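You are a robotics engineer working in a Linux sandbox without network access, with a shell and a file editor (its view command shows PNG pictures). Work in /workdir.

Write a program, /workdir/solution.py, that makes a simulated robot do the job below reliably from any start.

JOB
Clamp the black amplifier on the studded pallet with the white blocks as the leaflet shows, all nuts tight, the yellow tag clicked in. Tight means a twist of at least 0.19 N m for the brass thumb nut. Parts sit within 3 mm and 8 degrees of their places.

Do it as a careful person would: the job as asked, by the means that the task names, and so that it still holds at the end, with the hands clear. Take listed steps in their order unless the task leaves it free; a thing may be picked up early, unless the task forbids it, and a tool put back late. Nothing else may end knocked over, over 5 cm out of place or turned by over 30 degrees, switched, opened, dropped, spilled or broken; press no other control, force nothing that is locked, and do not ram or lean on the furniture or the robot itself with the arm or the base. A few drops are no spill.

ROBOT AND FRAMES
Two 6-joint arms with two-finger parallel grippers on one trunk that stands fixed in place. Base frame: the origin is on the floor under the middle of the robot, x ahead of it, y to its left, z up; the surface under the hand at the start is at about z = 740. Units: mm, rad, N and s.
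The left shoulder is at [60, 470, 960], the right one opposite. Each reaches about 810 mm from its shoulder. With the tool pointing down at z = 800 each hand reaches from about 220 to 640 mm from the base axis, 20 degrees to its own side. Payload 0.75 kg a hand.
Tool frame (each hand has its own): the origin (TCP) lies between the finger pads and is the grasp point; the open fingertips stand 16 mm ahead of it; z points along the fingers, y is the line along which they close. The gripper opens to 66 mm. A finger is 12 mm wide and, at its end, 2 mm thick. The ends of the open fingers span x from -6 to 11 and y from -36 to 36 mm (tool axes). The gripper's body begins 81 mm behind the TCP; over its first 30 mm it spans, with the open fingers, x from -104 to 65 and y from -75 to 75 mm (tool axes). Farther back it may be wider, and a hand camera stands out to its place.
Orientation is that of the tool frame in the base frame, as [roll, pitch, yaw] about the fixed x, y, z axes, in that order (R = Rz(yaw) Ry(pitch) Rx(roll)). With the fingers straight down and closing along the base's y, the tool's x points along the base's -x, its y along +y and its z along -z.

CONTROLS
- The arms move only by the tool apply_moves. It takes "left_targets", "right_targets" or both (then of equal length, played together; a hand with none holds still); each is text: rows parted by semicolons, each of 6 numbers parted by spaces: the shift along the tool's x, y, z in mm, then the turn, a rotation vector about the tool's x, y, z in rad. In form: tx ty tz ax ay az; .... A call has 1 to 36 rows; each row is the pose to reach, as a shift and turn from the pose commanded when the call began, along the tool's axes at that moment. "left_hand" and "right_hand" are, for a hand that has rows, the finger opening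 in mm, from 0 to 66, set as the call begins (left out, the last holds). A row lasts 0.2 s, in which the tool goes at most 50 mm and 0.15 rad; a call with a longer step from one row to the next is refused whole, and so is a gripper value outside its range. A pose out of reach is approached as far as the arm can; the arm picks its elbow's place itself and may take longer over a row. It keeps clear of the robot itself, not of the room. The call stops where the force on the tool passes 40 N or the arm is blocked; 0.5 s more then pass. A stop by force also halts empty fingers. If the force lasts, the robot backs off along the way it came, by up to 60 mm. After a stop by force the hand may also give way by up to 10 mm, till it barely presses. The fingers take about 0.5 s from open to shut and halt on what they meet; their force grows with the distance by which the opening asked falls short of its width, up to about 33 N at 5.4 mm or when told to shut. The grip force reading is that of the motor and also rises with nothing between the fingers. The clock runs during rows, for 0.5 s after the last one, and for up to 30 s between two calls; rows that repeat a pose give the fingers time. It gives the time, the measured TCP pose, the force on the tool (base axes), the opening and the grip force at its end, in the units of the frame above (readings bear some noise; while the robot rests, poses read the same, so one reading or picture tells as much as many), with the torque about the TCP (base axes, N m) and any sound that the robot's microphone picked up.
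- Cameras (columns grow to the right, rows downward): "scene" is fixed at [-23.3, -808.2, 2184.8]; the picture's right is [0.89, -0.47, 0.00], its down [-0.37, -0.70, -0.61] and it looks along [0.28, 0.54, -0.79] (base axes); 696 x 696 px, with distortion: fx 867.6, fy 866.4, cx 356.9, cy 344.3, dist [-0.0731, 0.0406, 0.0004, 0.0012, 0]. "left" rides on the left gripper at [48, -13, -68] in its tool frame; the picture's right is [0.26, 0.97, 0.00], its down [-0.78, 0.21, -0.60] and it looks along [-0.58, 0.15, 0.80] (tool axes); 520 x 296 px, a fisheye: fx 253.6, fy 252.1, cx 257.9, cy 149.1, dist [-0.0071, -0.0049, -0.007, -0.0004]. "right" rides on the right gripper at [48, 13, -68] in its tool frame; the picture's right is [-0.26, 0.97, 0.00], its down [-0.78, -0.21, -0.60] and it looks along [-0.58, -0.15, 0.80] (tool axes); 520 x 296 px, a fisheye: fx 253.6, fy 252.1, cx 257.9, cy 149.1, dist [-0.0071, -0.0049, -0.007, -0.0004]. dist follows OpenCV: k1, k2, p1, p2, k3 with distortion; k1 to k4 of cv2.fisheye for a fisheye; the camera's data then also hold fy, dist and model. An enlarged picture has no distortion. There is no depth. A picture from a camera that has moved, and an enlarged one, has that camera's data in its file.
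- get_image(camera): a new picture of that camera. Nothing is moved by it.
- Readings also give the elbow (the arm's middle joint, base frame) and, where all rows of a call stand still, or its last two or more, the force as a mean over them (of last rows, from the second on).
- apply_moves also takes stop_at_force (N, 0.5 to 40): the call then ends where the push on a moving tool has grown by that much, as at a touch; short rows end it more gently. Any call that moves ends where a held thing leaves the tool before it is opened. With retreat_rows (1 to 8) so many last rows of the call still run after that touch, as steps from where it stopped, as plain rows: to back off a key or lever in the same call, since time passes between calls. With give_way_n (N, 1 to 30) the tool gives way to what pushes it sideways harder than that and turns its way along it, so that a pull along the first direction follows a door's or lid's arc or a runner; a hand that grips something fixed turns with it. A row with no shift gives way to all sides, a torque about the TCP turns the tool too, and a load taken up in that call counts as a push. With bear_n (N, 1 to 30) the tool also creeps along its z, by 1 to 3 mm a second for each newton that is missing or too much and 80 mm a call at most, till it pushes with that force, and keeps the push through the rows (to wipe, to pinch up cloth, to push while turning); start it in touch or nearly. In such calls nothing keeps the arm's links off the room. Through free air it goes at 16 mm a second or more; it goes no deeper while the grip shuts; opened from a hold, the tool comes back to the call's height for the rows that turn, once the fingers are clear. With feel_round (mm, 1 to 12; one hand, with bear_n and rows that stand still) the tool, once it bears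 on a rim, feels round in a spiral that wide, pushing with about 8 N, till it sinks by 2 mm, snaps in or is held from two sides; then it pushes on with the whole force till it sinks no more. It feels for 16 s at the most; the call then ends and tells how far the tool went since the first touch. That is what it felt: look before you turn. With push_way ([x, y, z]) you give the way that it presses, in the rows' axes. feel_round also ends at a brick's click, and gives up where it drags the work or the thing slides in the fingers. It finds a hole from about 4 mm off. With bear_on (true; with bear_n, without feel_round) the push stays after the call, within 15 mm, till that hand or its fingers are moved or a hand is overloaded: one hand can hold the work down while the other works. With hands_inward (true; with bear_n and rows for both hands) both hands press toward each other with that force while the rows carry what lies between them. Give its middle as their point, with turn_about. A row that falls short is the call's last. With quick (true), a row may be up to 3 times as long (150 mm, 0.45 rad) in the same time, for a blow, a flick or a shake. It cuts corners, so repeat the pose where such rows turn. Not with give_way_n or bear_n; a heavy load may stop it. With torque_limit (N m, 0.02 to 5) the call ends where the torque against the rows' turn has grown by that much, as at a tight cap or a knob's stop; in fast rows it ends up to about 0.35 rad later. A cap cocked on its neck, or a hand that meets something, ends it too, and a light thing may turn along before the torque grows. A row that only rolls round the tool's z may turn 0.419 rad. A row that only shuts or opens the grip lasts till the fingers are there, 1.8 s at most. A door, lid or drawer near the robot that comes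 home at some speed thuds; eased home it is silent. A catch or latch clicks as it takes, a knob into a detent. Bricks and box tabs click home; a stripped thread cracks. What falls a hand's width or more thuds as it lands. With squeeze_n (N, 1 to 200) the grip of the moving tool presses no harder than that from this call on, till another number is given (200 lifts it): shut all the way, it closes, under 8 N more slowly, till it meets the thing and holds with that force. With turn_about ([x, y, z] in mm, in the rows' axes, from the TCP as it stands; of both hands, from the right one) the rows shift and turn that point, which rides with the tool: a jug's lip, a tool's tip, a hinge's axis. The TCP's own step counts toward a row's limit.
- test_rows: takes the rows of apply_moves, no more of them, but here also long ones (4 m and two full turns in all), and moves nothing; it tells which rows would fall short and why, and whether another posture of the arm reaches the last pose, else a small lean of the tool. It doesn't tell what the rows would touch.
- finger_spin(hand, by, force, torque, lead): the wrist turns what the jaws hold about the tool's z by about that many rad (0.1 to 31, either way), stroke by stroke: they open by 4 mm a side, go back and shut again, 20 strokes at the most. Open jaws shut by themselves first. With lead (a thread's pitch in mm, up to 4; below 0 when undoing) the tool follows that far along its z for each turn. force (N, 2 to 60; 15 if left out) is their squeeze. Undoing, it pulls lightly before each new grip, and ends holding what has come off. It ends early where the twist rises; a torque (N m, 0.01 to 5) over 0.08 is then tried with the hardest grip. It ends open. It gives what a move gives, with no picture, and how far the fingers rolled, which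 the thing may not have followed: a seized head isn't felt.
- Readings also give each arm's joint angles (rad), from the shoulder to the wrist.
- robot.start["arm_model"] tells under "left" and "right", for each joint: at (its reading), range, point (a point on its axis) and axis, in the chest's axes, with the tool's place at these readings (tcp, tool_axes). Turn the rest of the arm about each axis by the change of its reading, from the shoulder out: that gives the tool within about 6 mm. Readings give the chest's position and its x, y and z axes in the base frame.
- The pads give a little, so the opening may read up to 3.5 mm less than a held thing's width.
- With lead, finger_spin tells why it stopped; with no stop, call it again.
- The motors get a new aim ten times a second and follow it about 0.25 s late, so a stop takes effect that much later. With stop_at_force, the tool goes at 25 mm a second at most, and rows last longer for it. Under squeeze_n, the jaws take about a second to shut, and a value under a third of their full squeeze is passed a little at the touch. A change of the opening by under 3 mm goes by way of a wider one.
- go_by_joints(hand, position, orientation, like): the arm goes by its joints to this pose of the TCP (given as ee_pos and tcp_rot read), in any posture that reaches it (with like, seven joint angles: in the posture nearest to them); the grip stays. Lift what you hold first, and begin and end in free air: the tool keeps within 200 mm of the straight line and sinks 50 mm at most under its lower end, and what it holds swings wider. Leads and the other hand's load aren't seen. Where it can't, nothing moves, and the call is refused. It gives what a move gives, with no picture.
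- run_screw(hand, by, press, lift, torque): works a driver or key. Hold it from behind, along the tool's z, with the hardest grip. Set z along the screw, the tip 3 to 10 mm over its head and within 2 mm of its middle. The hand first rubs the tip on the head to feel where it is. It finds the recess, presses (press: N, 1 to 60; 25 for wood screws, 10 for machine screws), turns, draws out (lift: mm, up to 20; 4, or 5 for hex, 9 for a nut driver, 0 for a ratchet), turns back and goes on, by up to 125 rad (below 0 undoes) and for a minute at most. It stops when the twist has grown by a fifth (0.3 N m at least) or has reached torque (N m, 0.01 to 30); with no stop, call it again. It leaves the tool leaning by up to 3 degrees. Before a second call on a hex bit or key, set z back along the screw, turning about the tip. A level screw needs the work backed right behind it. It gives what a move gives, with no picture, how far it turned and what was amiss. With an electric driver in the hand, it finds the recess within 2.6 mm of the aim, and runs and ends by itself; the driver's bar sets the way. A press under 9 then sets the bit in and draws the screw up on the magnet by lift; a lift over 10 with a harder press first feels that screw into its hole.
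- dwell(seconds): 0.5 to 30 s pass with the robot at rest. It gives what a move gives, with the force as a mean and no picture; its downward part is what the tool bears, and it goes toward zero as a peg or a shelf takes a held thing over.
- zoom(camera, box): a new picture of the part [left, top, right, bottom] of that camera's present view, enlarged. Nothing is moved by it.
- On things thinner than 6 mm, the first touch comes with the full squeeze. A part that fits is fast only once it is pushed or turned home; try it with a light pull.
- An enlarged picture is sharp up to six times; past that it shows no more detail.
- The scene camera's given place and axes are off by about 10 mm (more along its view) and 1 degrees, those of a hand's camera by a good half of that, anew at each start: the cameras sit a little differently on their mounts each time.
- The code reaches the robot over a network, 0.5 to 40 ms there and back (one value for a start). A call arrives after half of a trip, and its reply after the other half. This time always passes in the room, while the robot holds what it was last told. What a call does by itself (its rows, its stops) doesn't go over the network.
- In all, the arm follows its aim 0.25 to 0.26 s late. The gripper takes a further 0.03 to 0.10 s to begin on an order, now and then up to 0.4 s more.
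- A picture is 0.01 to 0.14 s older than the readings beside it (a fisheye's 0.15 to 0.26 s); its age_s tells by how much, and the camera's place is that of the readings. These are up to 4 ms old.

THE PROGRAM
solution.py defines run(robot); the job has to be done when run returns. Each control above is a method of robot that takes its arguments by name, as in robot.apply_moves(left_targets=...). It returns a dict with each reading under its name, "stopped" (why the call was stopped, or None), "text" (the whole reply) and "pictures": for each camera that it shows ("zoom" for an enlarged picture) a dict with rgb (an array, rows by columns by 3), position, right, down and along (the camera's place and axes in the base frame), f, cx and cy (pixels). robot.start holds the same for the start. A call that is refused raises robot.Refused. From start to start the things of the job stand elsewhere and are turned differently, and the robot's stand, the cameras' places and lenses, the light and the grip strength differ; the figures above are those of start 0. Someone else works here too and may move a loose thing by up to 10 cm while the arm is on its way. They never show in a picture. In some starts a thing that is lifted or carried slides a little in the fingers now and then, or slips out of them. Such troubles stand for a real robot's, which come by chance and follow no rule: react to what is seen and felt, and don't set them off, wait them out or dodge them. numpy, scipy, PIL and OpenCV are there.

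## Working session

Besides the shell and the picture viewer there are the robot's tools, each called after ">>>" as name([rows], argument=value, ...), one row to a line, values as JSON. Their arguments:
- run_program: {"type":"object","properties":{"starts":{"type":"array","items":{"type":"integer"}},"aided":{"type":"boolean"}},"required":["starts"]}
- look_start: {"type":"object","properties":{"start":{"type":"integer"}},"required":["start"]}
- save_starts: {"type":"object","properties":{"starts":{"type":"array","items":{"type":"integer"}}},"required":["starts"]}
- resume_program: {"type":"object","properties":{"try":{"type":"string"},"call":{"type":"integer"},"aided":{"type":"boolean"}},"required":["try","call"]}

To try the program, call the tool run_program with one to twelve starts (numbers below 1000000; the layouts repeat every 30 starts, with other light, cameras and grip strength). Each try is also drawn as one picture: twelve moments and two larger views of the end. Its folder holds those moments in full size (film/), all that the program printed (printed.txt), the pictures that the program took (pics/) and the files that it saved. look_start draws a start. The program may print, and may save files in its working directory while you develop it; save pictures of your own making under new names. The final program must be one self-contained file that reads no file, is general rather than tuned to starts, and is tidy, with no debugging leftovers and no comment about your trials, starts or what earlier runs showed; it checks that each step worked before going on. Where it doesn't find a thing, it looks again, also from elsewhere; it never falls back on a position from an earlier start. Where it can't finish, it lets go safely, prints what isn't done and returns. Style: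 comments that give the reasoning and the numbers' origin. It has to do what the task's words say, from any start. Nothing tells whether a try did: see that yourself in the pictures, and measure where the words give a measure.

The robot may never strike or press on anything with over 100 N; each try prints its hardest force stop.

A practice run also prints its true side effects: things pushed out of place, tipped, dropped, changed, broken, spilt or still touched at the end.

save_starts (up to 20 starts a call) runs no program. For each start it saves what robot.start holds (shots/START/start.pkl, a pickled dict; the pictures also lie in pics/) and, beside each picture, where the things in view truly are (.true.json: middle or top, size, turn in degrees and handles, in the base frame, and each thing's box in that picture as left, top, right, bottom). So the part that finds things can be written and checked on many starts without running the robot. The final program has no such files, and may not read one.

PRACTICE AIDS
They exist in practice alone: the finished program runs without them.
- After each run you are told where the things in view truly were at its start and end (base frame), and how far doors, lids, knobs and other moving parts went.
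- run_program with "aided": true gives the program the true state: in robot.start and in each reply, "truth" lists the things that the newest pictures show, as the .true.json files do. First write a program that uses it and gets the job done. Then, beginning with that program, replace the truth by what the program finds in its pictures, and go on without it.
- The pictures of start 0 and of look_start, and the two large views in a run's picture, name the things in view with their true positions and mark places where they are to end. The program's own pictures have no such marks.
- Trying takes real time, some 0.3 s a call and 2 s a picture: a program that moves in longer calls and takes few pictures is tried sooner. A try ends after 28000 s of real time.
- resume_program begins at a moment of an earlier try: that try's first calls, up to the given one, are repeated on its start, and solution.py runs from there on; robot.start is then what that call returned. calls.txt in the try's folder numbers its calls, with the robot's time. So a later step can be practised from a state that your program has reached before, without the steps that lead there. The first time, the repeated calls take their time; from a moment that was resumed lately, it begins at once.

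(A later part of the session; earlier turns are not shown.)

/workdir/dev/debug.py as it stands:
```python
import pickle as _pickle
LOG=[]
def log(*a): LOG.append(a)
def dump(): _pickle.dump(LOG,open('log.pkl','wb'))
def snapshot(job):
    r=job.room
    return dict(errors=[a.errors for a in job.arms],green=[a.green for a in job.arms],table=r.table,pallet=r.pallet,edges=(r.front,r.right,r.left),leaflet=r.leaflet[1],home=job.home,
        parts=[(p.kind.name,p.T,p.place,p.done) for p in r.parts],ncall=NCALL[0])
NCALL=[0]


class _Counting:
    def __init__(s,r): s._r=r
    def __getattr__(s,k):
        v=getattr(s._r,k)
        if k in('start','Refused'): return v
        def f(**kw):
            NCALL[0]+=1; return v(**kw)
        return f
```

```bash
cd /workdir; cat src/20_vision.py; cat dev/sim.py dev/exp_torque.py dev/mksn.py
```

```text
# ---------------------------------------------------------------------------
# Pictures, and fitting a shape's edges to them.
# ---------------------------------------------------------------------------

def sample(image, pixels):
    """Bilinear values of an image at an n x m array of pixels."""
    return cv2.remap(image, pixels.astype(np.float32), None, cv2.INTER_LINEAR,
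                     borderMode=cv2.BORDER_REPLICATE)


class Picture:
    """A picture with its lens model. Points are in the camera's frame."""

    def __init__(self, data, green=None):
        self.rgb, self.green = np.asarray(data["rgb"]), green           # green: the table's colour
        self.size = np.array(self.rgb.shape[1::-1])
        self.focal = np.array([data["f"], data.get("fy", data["f"])])
        self.centre = np.array([data["cx"], data["cy"]])
        self.lens = data.get("model")
        self.dist = np.array(data.get("dist", ()), float)
        axes = np.array([data["right"], data["down"], data["along"]]).T
        self.pose = pose(data["position"], Rotation.from_matrix(axes).as_matrix())
        # Square roots of the colours: shadows then count less and noise is even.
        r, g, b = np.sqrt(self.rgb.astype(np.float32)).transpose(2, 0, 1)
        self.channels = cv2.GaussianBlur(np.dstack([(r + g + b) / 3, (r + g) / 2 - b]), (0, 0), 0.6)
        # Where the picture shows the room; a fisheye has black corners.
        self.open = np.ones(self.rgb.shape[:2], np.uint8)
        if self.lens == "fisheye":
            rays = self.rays(np.dstack(np.meshgrid(*map(np.arange, self.size))))
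            self.open[rays[..., 2] < np.cos(1.0)] = 0
        self._gradients = {}

    def _bend(self, angle):
        return angle * (1 + sum(k * angle ** (2 * i + 2) for i, k in enumerate(self.dist)))

    def _distort(self, xy):
        k1, k2, p1, p2, k3 = self.dist
        x, y = xy[..., 0], xy[..., 1]
        r2 = np.minimum(x * x + y * y, 1)
        scale = 1 + r2 * (k1 + r2 * (k2 + r2 * k3))
        return np.stack([x * scale + 2 * p1 * x * y + p2 * (r2 + 2 * x * x),
                         y * scale + 2 * p2 * x * y + p1 * (r2 + 2 * y * y)], -1)

    def project(self, points):
        if self.lens == "fisheye":
            radius = norm(points[..., :2], axis=-1) + 1e-9
            angle = np.arctan2(radius, points[..., 2])
            bent = self._bend(np.minimum(angle, 1.3)) + np.maximum(angle - 1.3, 0)
            xy = points[..., :2] * (bent / radius)[..., None]
        else:
            xy = points[..., :2] / np.maximum(points[..., 2:], 1e-3)
            if self.lens:
                xy = self._distort(xy)
        return xy * self.focal + self.centre

    def rays(self, pixels):
        seen = (np.asarray(pixels, float) - self.centre) / self.focal
        if self.lens == "fisheye":
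            radius = norm(seen, axis=-1) + 1e-9
            angle = radius.copy()
            for _ in range(4):
                angle += radius - self._bend(np.minimum(angle, 1.3))
            return np.concatenate([seen * (np.sin(angle) / radius)[..., None], np.cos(angle)[..., None]], -1)
        xy = seen.copy()
        for _ in range(4 if self.lens else 0):
            xy += seen - self._distort(xy)
        rays = np.concatenate([xy, np.ones_like(xy[..., :1])], -1)
        return rays / norm(rays, axis=-1)[..., None]

    def shows(self, pixels, margin=3):
        inside = ((pixels > margin) & (pixels < self.size - 1 - margin)).all(-1)
        index = np.clip(np.rint(pixels), 0, self.size - 1).astype(int)
        return inside & (self.open[index[..., 1], index[..., 0]] > 0)

    def gradients(self, blur):
        """Both channels' slopes along x and y, scaled to the height of a step."""
        if blur not in self._gradients:
            image = cv2.GaussianBlur(self.channels, (0, 0), blur)
            dy, dx = np.gradient(image, axis=(0, 1))
            self._gradients[blur] = np.dstack([dx, dy]) * np.float32(2.5 * np.hypot(blur, 0.9))
        return self._gradients[blur]


class Fit:
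    """A shape's pose in the camera's frame, its covariance, and how well it matches."""

    def __init__(self, T, covariance, matched, visible):
        self.T, self.covariance, self.matched, self.visible = T, covariance, matched, visible
        self.share = matched / max(visible, 1)
        self.merit = matched - 1.5 * (visible - matched)    # for choosing between stances
        # Mostly over 0.8 of the edges match where the thing is, and under 0.5 elsewhere.
        self.good, self.sure = (self.share > limit and matched > 25 for limit in (0.62, 0.78))


def edge_pixels(picture, shape, T, screens):
    """The shape's visible edge points: pixel, normal, slope by a step of T, channel, sign.

    screens are (shape, pose in the camera's frame) of things that may hide it.
    """
    rows = shape.edges(inv(T)[:3, 3])
    points = apply(T, rows[:, :3])
    pixel = picture.project(points)
    keep = picture.shows(pixel) & (points[:, 2] > 10)
    for other, place in screens:
        back = inv(place)
        keep[keep] = ~other.hides(apply(back, points[keep]), back[:3, 3], grow=1.5)
    rows, points, pixel = rows[keep], points[keep], pixel[keep]
    by_shift = np.stack([picture.project(points + 0.01 * T[:3, i]) - pixel for i in range(3)], -1) / 0.01
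    slope = np.concatenate([by_shift, np.cross(rows[:, None, :3], by_shift)], -1)
    tangent = np.einsum("nij,nj->ni", by_shift, rows[:, 3:6])
    normal = tangent[:, ::-1] * (1, -1) / (norm(tangent, axis=1)[:, None] + 1e-9)
    normal *= np.sign(np.einsum("ni,nij,nj->n", normal, by_shift, rows[:, 6:9]))[:, None]
    return pixel, normal, slope, rows[:, 9].astype(int), rows[:, 10]


def signed(values, channel, sign):
    """From both channels' slopes (n x m x 2) the one that tells; sign 0 takes any."""
    own = np.where(channel[:, None] == LIGHT, values[..., 0], values[..., 1]) * sign[:, None]
    return np.where(sign[:, None] == 0, np.hypot(values[..., 0], 1.5 * values[..., 1]), own)


def search(picture, shape, T, covariance, screens=()):
    """Roughly the pose, within the covariance, at which most edges lie on edges.

    Random steps are scored on a blurred picture; the best of them give the
    spread and the blur of the next round.
    """
    random = np.random.default_rng(0)
    for _ in range(7):
        pixel, normal, slope, channel, sign = edge_pixels(picture, shape, T, screens)
        if len(pixel) < 12:
            break
        use = slice(None, None, 1 + len(pixel) // 160)
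        pixel, normal, slope, channel, sign = pixel[use], normal[use], slope[use], channel[use], sign[use]
        reach = np.sqrt(np.einsum("ni,nij,jk,nlk,nl->n", normal, slope, covariance, slope, normal,
                                  optimize=True).mean())
        if reach < 1.2:
            break
        steps = random.multivariate_normal(np.zeros(6), covariance, 900, method="eigh")
        steps[0] = 0
        found = sample(picture.gradients(1 if reach < 4 else 2 if reach < 8 else 4),
                       pixel[:, None] + (slope @ steps.T).transpose(0, 2, 1))
        across = found[..., :2] * normal[:, None, :1] + found[..., 2:] * normal[:, None, 1:]
        strength = np.maximum(signed(across, channel, sign), 0)
        best = steps[np.argsort(-(strength / (strength + 1.5)).sum(0))[:20]]
        middle = best[:4].mean(0)
        covariance = 0.7 * (best - middle).T @ (best - middle) / len(best) + 0.05 * covariance
        T = T @ motion(middle)
    return T


def refine(picture, shape, T, expected, covariance, screens=(), radii=(6, 4, 3, 2)):
    """Least squares on the distances to the nearest fitting edges, with a prior."""
    prior = inv(covariance)
    information, matched, visible = prior, 0, 0
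    for radius in radii:
        pixel, normal, slope, channel, sign = edge_pixels(picture, shape, T, screens)
        visible = len(pixel)
        if visible < 12:
            return Fit(T, covariance, 0, visible)
        offsets = np.arange(-radius - 1, radius + 1.1, 0.5)
        profile = sample(picture.channels, pixel[:, None] + offsets[:, None] * normal[:, None])
        rise = signed(profile[:, 2:] - profile[:, :-2], channel, sign)
        before, here, after = rise[:, :-2], rise[:, 1:-1], rise[:, 2:]
        peak = (here >= before) & (here > after) & (here > 0.12)         # the grain stays below this
        place = offsets[2:-2] + 0.25 * (before - after) / np.minimum(before - 2 * here + after, -1e-6)
        # A weak ripple beside a strong edge comes from the camera's sharpening.
        merit = np.where(peak & (here > 0.25 * here.max(1, keepdims=True)), here / (np.abs(here) + 0.4), 0)
        along = np.einsum("ni,nij->nj", normal, slope)
        off_prior, step, rows = step_of(inv(expected) @ T), np.zeros(6), np.arange(visible)
        for scale in (0.5 * radius, 0.35 * radius, 0.25 * radius):
            miss = place - (along @ step)[:, None]
            weight = merit / (1 + (miss / scale) ** 2) ** 2
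            best = weight.argmax(1)
            # Neighbouring points err together, so each is trusted to 1 px only.
            weight = weight[rows, best]
            information = prior + (along.T * weight) @ along
            step = np.linalg.solve(information, along.T @ (weight * place[rows, best]) - prior @ off_prior)
        # An edge matches within a pixel, or within the 0.4 mm to which the shapes are known.
        matched = int(((abs(miss[rows, best]) < np.maximum(1, 0.4 * norm(along[:, :3], axis=1))) & (weight > 0)).sum())
        T = T @ motion(step)
    return Fit(T, inv(information), matched, visible)


def locate(picture, shape, expected, covariance, screens=()):
    """Fit the shape near where it is expected; the covariance is in its own frame."""
    def worth(fit):
        off = step_of(inv(expected) @ fit.T)
        return fit.share - 0.003 * off @ inv(covariance) @ off

    return max((refine(picture, shape, T, expected, covariance, screens)
                for T in (expected, search(picture, shape, expected, covariance, screens))), key=worth)


# offline run of the job's logic with perfect hands
from lay import *
FEET={10:(709,-9,1),11:(727,78,3),12:(652,-3,-1),13:(700,-99,0),16:(703,105,-6),22:(712,-69,6),9:(697,39,1),14:(709,-180,-5)}
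class Fake:
    def __init__(s,room): s.room=room; s.out=''
    def pick(s,m):
        s.m=m; s.out+=f" {"~" if m.slant else ""}{m.part.kind.name.split()[-1][0]}{m.arm.name[0].upper()}{180-tilt_of(m.part.T@m.grasp)/DEG:.0f}/{180-tilt_of(m.target@m.grasp)/DEG:.0f}"; return True
    def fit(s,arm,t,o): s.m.part.T=t; s.m.part.place=inv(s.room.pallet)@t; s.m.part.done=True
    def put_down(s,arm,t,o): s.m.part.T=s.room.laid(s.m.part.kind,t); s.out+='>'+('p' if s.room.ground(t[:3,3])>741 else '')
    def drag(s,shift,yaw): s.room.set_pallet(shifted(s.room.pallet,shift)); s.out+=f" D{shift[:2].round().astype(int).tolist()}"
    def search(s): raise SystemExit
def job(s):
    room=layout(s)
    if s in FEET: room.set_leaflet(flat(*FEET[s][:2],740,FEET[s][2]*DEG))
    if room.leaflet is None:
        x=max(p.T[0,3] for p in room.parts if abs(p.T[1,3]-room.right-390)<230)+60; room.set_leaflet(flat(x,room.right+390,740))
    J=Job.__new__(Job); J.room=room; J.arms=room.arms; J.hands=Fake(room); J.home=room.pallet; J.failed=[]; J.move=None
    return J
def go(J):
    for n in range(40):
        before=list(J.room.parts)
        try:
            if not J.step(): return True
        except Trouble as t:
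            J.hands.out+=f" !!{t} {[p.T[:2,3].round().tolist() for p in before if p not in J.room.parts]} pal {J.room.pallet[:2,3].round()}"; J.room.parts=before; J.room.lost_at=None; return False
        except SystemExit: J.hands.out+=' MISSING'; return False
if __name__=='__main__':
  for s in [int(a) for a in sys.argv[1:]] or range(30):
    J=job(s); t0=time.time(); go(J); print(s,f'{time.time()-t0:.0f}s',J.hands.out,flush=True)
def run(robot):
    try: experiment(robot)
    finally: dump()
def experiment(robot):
    name,job=restored(robot); room,hands=job.room,job.hands
    k=min(range(4),key=lambda k:job.arms[1].radius((room.pallet@NUT.places[k])[:3,3]))
    for kind in (BLOCK,NUT):
        for _ in range(8):
            if room.fitted(kind): break
            log("step",0,0,snapshot(job))
            if room.lost_at is not None: hands.search()
            holder=next((a for a in job.arms if a.load),None)
            if holder: job.attempt(hands.set_aside,holder)
            if job.attempt(job.carry,room.loose(kind),[room.pallet@kind.places[k]],True) is None: job.attempt(job.recover)
    nut=room.fitted(NUT)[0]; arm=job.arms[1]
    log("step",0,0,snapshot(job))
    hands.travel(arm,lifted(over_nut(arm,nut.T),25),NUT_OPENING)
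    def back():
        arm.relax(); arm.grip(NUT_OPENING); arm.set_aim(); arm.roll(-STROKE,rest=3)
    def truth():
        t=robot.get_image(camera="right")["truth"]; P=nut.T[:2,3]
        n=min((x for x in t if 'nut' in x['name']),key=lambda x:norm(np.array(x['centre'][:2])-P)); p=[x for x in t if 'pallet' in x['name']][0]
        b=min((x for x in t if 'block' in x['name']),key=lambda x:norm(np.array(x['centre'][:2])-P))
        return n['yaw'],p['yaw'],b['yaw']
    for i in range(7):
        hands.grip_nut(arm,nut,0); arm.roll(STROKE,0.4); nut.place=lifted(nut.place,-0.825); print('free',arm.twist,end=' '); back()
    log("step",0,0,snapshot(job))
    def slow(label,n,ahead,deeper=0,step=0.12):
        nut.place=lifted(nut.place,-deeper)
        T=hands.see_pallet(arm.look())@nut.place
        nut.place=lifted(nut.place,deeper)
        try: hands.close_on(arm,over_nut(arm,T)@pose((-ahead,0,0)),24.5)
        except Trouble as t: print(t)
        q0=arm.q[5]; out=[]
        for i in range(n):
            arm.roll(arm.aim[5]+step,0.4,rest=0); out.append(f"{(arm.q[5]-q0)/DEG:.0f}:{arm.twist:.2f}/{(arm.aim[5]-arm.q[5])*15:.2f}")
        w=arm.opening; back(); print('\n',label,ahead,deeper,' '.join(out),'w',w,'true',truth(),NCALL[0])
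    print('\nstart',truth())
    # free roll, for the friction
    out=[]
    for i in range(4):
        arm.roll(arm.aim[5]+0.12,0.4,rest=0); out.append(f"{arm.twist:.2f}/{(arm.aim[5]-arm.q[5])*15:.2f}")
    print('air',out); arm.roll(-STROKE,rest=3)
    slow('a',9,0); nut.place=lifted(nut.place,-0.3)
    slow('b',14,0,step=0.07)
    for ahead,deeper in ((0,0),(2,0),(2,0),(3,0),(2,4),(2,4),(2,8),(2,8),(2,12),(2,12)):
        slow('v',5,ahead,deeper,0.1)
from an import *
def lit(x):
    if isinstance(x,np.ndarray): return np.round(x,6).tolist()
    if isinstance(x,(list,tuple)): return [lit(y) for y in x]
    if isinstance(x,dict): return {k:lit(v) for k,v in x.items()}
    if isinstance(x,np.generic): return x.item()
    return x
out={}
for a in sys.argv[1:]:
    r,_,n=a.partition(':'); L,d=getlog(r)
    s=[l for l in L if l[0]=='step'][int(n or 0)][3]
    p=[l for l in L if l[0]=='look'][0][5]
    out[r]=lit(s)
    out[r]['key']=lit(list([l for l in L if l[0]=='play'][0][5]['right_ee_pos']))
print('SN=',out)
print('''def mine(robot):
    p=robot.start["pictures"]["left"]
    return min(SN.items(),key=lambda kv: norm(np.array(kv[1]["key"])-robot.start["right_ee_pos"]))
def restored(robot,fresh=True):
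    name,s=mine(robot); job=Job(_Counting(robot)); restore(job,s); print(name)
    if fresh:
        for arm in job.arms:
            arm.set_aim(); arm.go(shifted(arm.tool(), (min(0, 230 - arm.tool()[0, 3]), 0, 0)), parking(arm), opening=OPEN)
    return name,job
''')
```

```bash
cd /workdir; ls runs | tail -30; for d in runs/024* runs/025*; do echo $d; cut -c1-260 $d/printed.txt | tail -14; done; cat dev/an.py | head -60; cat dev/an2.py; cat dev/lay.py
```

```text
019_start32
019_start33
020_start32
020_start33
020_start34
021_start32
021_start33
021_start34
021_start35
021_start36
021_start37
022_start32
023_start60
023_start66
023_start69
023_start70
023_start71
023_start72
023_start73
023_start74
023_start76
023_start79
023_start82
023_start85
024_start34
024_start60
024_start72
025_start34
025_start60
025_start72
runs/024_start34
  File "<frozen runpy>", line 203, in _run_module_as_main
  File "<frozen runpy>", line 88, in _run_code
  File "solution.py", line 2149, in run
    try: experiment(robot)
         ~~~~~~~~~~^^^^^^^
  File "solution.py", line 2152, in experiment
    name,job=restored(robot); room,hands=job.room,job.hands
             ~~~~~~~~^^^^^^^
  File "solution.py", line 2142, in restored
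    name,s=mine(robot); job=Job(_Counting(robot)); restore(job,s); print(name)
                                ^^^^^^^^^
NameError: name '_Counting' is not defined. Did you mean: 'pointing'?
runs/024_start60
  File "<frozen runpy>", line 203, in _run_module_as_main
  File "<frozen runpy>", line 88, in _run_code
  File "solution.py", line 2149, in run
    try: experiment(robot)
         ~~~~~~~~~~^^^^^^^
  File "solution.py", line 2152, in experiment
    name,job=restored(robot); room,hands=job.room,job.hands
             ~~~~~~~~^^^^^^^
  File "solution.py", line 2142, in restored
    name,s=mine(robot); job=Job(_Counting(robot)); restore(job,s); print(name)
                                ^^^^^^^^^
NameError: name '_Counting' is not defined. Did you mean: 'pointing'?
runs/024_start72
  File "<frozen runpy>", line 203, in _run_module_as_main
  File "<frozen runpy>", line 88, in _run_code
  File "solution.py", line 2149, in run
    try: experiment(robot)
         ~~~~~~~~~~^^^^^^^
  File "solution.py", line 2152, in experiment
    name,job=restored(robot); room,hands=job.room,job.hands
             ~~~~~~~~^^^^^^^
  File "solution.py", line 2142, in restored
    name,s=mine(robot); job=Job(_Counting(robot)); restore(job,s); print(name)
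                                ^^^^^^^^^
NameError: name '_Counting' is not defined. Did you mean: 'pointing'?
runs/025_start34

 v 3 0 5:0.24/0.12 10:0.31/0.33 16:0.25/0.24 22:0.14/0.09 27:0.13/0.25 w 24.0 true (24.0, -1.0, -1.0) 205

 v 2 4 5:0.22/0.15 10:0.30/0.21 16:0.22/0.15 22:0.24/0.15 28:0.14/0.17 w 23.8 true (23.0, -1.0, -1.0) 216

 v 2 4 5:0.19/0.18 10:0.33/0.27 16:0.24/0.23 22:0.20/0.18 28:0.16/0.11 w 23.7 true (23.0, -1.0, -1.0) 227

 v 2 8 5:0.19/0.11 10:0.29/0.17 16:0.23/0.12 23:0.19/0.00 28:0.17/0.11 w 23.6 true (22.0, -1.0, -1.0) 241

 v 2 8 6:0.10/0.20 11:0.29/0.23 17:0.22/0.14 23:0.17/0.05 29:0.09/0.08 w 23.7 true (22.0, -1.0, -1.0) 255

 v 2 12 5:0.17/0.05 10:0.33/0.17 16:0.27/0.12 22:0.20/0.12 28:0.15/0.11 w 23.9 true (21.0, -1.0, -1.0) 266

 v 2 12 4:0.34/0.32 10:0.52/0.38 16:0.56/0.38 21:0.51/0.44 27:0.49/0.38 w 22.6 true (13.0, -1.0, -1.0) 278
runs/025_start60

 v 3 0 5:0.23/0.24 11:0.20/0.16 17:0.10/0.12 22:0.23/0.24 28:0.32/0.22 w 24.0 true (84.0, -93.0, -93.0) 255

 v 2 4 5:0.21/0.18 11:0.18/0.14 17:0.12/0.09 23:0.22/0.17 28:0.39/0.26 w 23.7 true (84.0, -93.0, -94.0) 266

 v 2 4 5:0.27/0.22 11:0.19/0.18 17:0.12/0.18 23:0.14/0.16 28:0.32/0.27 w 23.5 true (83.0, -93.0, -94.0) 278

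 v 2 8 5:0.24/0.20 11:0.16/0.21 17:0.13/0.06 23:0.15/0.20 28:0.29/0.26 w 23.5 true (83.0, -94.0, -94.0) 289

 v 2 8 5:0.25/0.15 11:0.20/0.15 17:0.19/0.11 22:0.17/0.20 28:0.31/0.18 w 23.4 true (82.0, -93.0, -94.0) 303

 v 2 12 5:0.26/0.13 11:0.18/0.18 17:0.16/0.15 23:0.17/0.09 28:0.25/0.18 w 23.0 true (82.0, -93.0, -94.0) 317

 v 2 12 4:0.50/0.39 10:0.54/0.32 16:0.49/0.30 22:0.37/0.23 28:0.30/0.29 w 22.0 true (75.0, -94.0, -94.0) 328
runs/025_start72

 v 3 0 5:0.24/0.19 11:0.13/0.21 16:0.19/0.24 22:0.37/0.22 28:0.41/0.25 w 23.7 true (-31.0, 93.0, -87.0) 205

 v 2 4 5:0.27/0.23 11:0.17/0.14 17:0.05/0.10 22:0.41/0.34 27:0.39/0.35 w 23.6 true (-32.0, 93.0, -87.0) 217

 v 2 4 5:0.27/0.19 11:0.15/0.21 17:0.15/0.09 22:0.32/0.22 28:0.38/0.31 w 23.8 true (-33.0, 93.0, -87.0) 229

 v 2 8 5:0.28/0.24 11:0.20/0.16 16:0.10/0.16 22:0.22/0.22 27:0.41/0.28 w 23.1 true (-34.0, 93.0, -87.0) 242

 v 2 8 5:0.29/0.27 10:0.26/0.22 16:0.18/0.18 22:0.24/0.13 27:0.51/0.34 w 23.5 true (-34.0, 93.0, -87.0) 256

 v 2 12 5:0.30/0.25 11:0.23/0.21 16:0.53/0.40 22:0.40/0.37 27:0.60/0.36 w 21.7 true (-38.0, 93.0, -88.0) 270

 v 2 12 4:0.72/0.49 10:0.77/0.46 16:0.62/0.34 22:0.51/0.33 28:0.44/0.28 w 22.0 true (-47.0, 91.0, -89.0) 282
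from lib import *
import sys
def getlog(r):
    d=sorted(glob.glob(f'/workdir/runs/*{r}'))[-1]; return pickle.load(open(d+'/log.pkl','rb')),d
def f1(v): return np.round(np.asarray(v,float),1).tolist()
def st6(v): return f1(np.asarray(v)/[1,1,1,DEG,DEG,DEG])
def report(r,frm=0,to=10**9,fits=True):
    L,d=getlog(r); nl=-1; step=-1; line=''
    for l in L:
        k=l[0]
        if k=='look': nl+=1
        if k=='step': step+=1
        if not frm<=step<=to and k not in('cal',): continue
        if k=='cal': print('cal',f1(l[1][24:27]),round(l[2]),l[3])
        elif k=='step': line+=f"\n#{step} t={max(l[1],l[2]):.0f} call {l[3]['ncall']} parts {len(l[3]['parts'])} "
        elif k=='move': line+=f"{l[1]} {l[2]} {f1(l[3][:2,3])}->{f1(l[5][:2,3])} lean {180-tilt_of(l[3]@l[4])/DEG:.0f} {'last' if l[6] else 'wait'} "
        elif k=='look' and fits: line+=f" [{nl}]"
        elif k=='fit' and fits: line+=f" {(l[1] or ['pal'])[0].split()[-1][:3]}{l[3]/max(l[4],1):.2f}"
        elif k=='route' and (l[2]<0 or l[3]>3): line+=f" route({l[2]:.0f},{l[3]})"
        elif k=='lower': line+=f"\n     {l[2]} h={l[3]:.1f} {st6(l[4])}"
        elif k=='fitted': line+=f"\n     fitted {st6(l[2])} {l[3]:.2f}"
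        elif k=='stroke': line+=f"\n     stroke h={l[1]:.1f} {l[2]} M={l[3]} q={l[4]:.2f} w={l[5]} {str(l[6] or '')[:30]}"
        elif k=='wrench': line+=f" ({l[1]},{l[2]*1000:.0f},{l[3]:.3f})"
        elif k=='forget': line+=f" FORGET {l[1]}"
        elif k=='trouble': line+=f"\n  !! {l[1]}"
        elif k=='note': line+=" <"+" ".join(str(x) for x in l[1:])+">"
        elif k=='play':
            t=[x for x in l[5]['text'].split('\n') if not x.startswith(('left_','right_','chest','clock')) and 'joints allow' not in x]
            if t and not (l[4].keys()&{'torque_limit'}): line+=' {'+' | '.join(t)[:200]+'}'
    print(line)
SHP={k.name:k.shape for k in STEPS}
def looks(r):
    L,d=getlog(r); out=[]; R=type('R',(),{'start':pickle.load(open('/workdir/shots/2/start.pkl','rb'))})
    for l in L:
        if l[0]=='look': out.append([l,[]])
        if l[0]=='fit': out[-1][1].append(l)
    def get(i):
        l,f=out[i]; A=Arm(R,l[1]); A.q,A.errors,A.opening=l[2:5]; p=Picture(l[5],l[6]); p.pose=A.tool()@A.eye(); Fingers(A.opening).mask(p,A.eye()); p.arm=A; p.fits=f; p.truth=l[7]; return p
    return get
def over(p,scale=1.5,all=False):
    best={}
    for i,f in enumerate(p.fits):
        k=(f[1] or ['pal'])[0]; key=i if all else (k,*(f[5][:3,3]//25))
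        if key not in best or f[3]/max(f[4],1)>best[key][0]: best[key]=(f[3]/max(f[4],1),SHP.get(k,PALLET),f[2])
    return draw(p,[b[1:] for b in best.values()],scale)
if __name__=='__main__':
    a=sys.argv
    if a[1]=='pic':
        g=looks(a[2]); grid([over(g(int(i)),1.5 if g(int(i)).lens else .85) for i in a[3:]],2 if len(a)<8 else 3)
    else: report(a[1],*[int(x) for x in a[2:]])
from an import *
import re
def rep(r,frm=0,to=10**9):
    L,d=getlog(r); step=-1; line=''; nl=-1; w=[]
    for l in L:
        k=l[0]
        if k=='look': nl+=1
        if k=='step': step+=1
        if not frm<=step<=to: continue
        if k=='step': line+=f"\n#{step} t={max(l[1],l[2]):.0f} c{l[3]['ncall']} p{nl+1} "
        elif k=='move': line+=f"{l[1].split()[-1]} {l[2][0]} {l[3][:2,3].round().astype(int).tolist()}>{l[5][:2,3].round().astype(int).tolist()} ln{180-tilt_of(l[3]@l[4])/DEG:.0f} {'' if l[6] else 'wait'} "
        elif k=='route' and l[2]<-3: line+=f" route({l[2]:.0f})"
        elif k=='lower': line+=f" {l[2]}={l[3]:.1f}({l[4][0]:.1f},{l[4][1]:.1f})"
        elif k=='fitted': line+=f" FIT{f1(l[2][:3])}{norm(l[2][3:])/DEG:.0f}d {l[3]:.2f}"
        elif k=='stroke':
            if w: line+=f" W{len(w)}:{max(w):.2f}"; w=[]
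            line+=f" s{l[1]:.1f}"+(f"!{l[4]:.1f}" if l[6] else '')+(f"w{l[5]}" if l[5]<22 else '')
        elif k=='wrench': w.append(l[1])
        elif k=='forget': line+=f" FORGET {l[1]}"
        elif k=='trouble': line+=f"\n  !! {l[1][:90]}"
        elif k=='note' and l[1]!='open': line+=" <"+" ".join(str(x) for x in l[1:])+">"
        elif k=='play':
            m=re.search(r'first touch: (\[.*?\])',l[5]['text'])
            if m: line+=' {'+m.group(1)+'}'
            if l[5]['stopped'] and 'bear_n' in l[4] and 'sank' not in l[5]['stopped']: line+='{'+l[5]['stopped'][28:80]+'}'
            if 'heard' in l[5]['text']: line+=' {'+re.search(r'heard.*',l[5]['text']).group(0)+'}'
    print(r,line)
if __name__=='__main__':
    rep(sys.argv[1],*[int(x) for x in sys.argv[2:]])
from scn import *
from debug import log
import builtins
EDGES={0:(198,-290),1:(198,-390),2:(198,-390),3:(198,-490),4:(248,-490),5:(248,-290),6:(248,-340),7:(248,-390),8:(248,-390),9:(248,-290),10:(248,-340),11:(298,-390),12:(198,-390),13:(248,-390),14:(248,-490),15:(248,-440),16:(248,-340),17:(248,-440),18:(198,-290),19:(198,-440),20:(248,-390),21:(198,-290),22:(248,-340),23:(248,-440),24:(198,-390),25:(248,-440),26:(198,-390),27:(198,-490),28:(198,-390),29:(198,-290)}
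KINDS={'rest':REST,'amplifier':AMPLIFIER,'block':BLOCK,'nut':NUT,'tag':TAG}
def tpose(t):
    T=flat(t['centre'][0],t['centre'][1],t['foot_top_z'][0],t['yaw']*DEG)
    return T@flat(-7,0,12) if 'pallet' in t['name'] else T
def layout(s):
    d,tr=load(s); R=type('R',(),{'start':d}); room=Room([Arm(R,'left'),Arm(R,'right')])
    f,r=EDGES[s]; room.set_table(f,r,r+780); seen={}
    for k in tr:
        for t in tr[k]: seen[(t['name'],*t['centre'])]=t
    for t in seen.values():
        if 'pallet' in t['name']: room.set_pallet(tpose(t))
        if 'leaflet' in t['name']: room.set_leaflet(flat(*t['centre'][:2],740,t['yaw']*DEG+np.pi/2)@flat(-96,0,0))
        for k in KINDS:
            if k in t['name']: room.parts.append(Part(KINDS[k],tpose(t)))
    return room
if __name__=='__main__':
    for s in range(30):
        room=layout(s); print(s,len(room.parts),len(room.furniture),end='; ')
```

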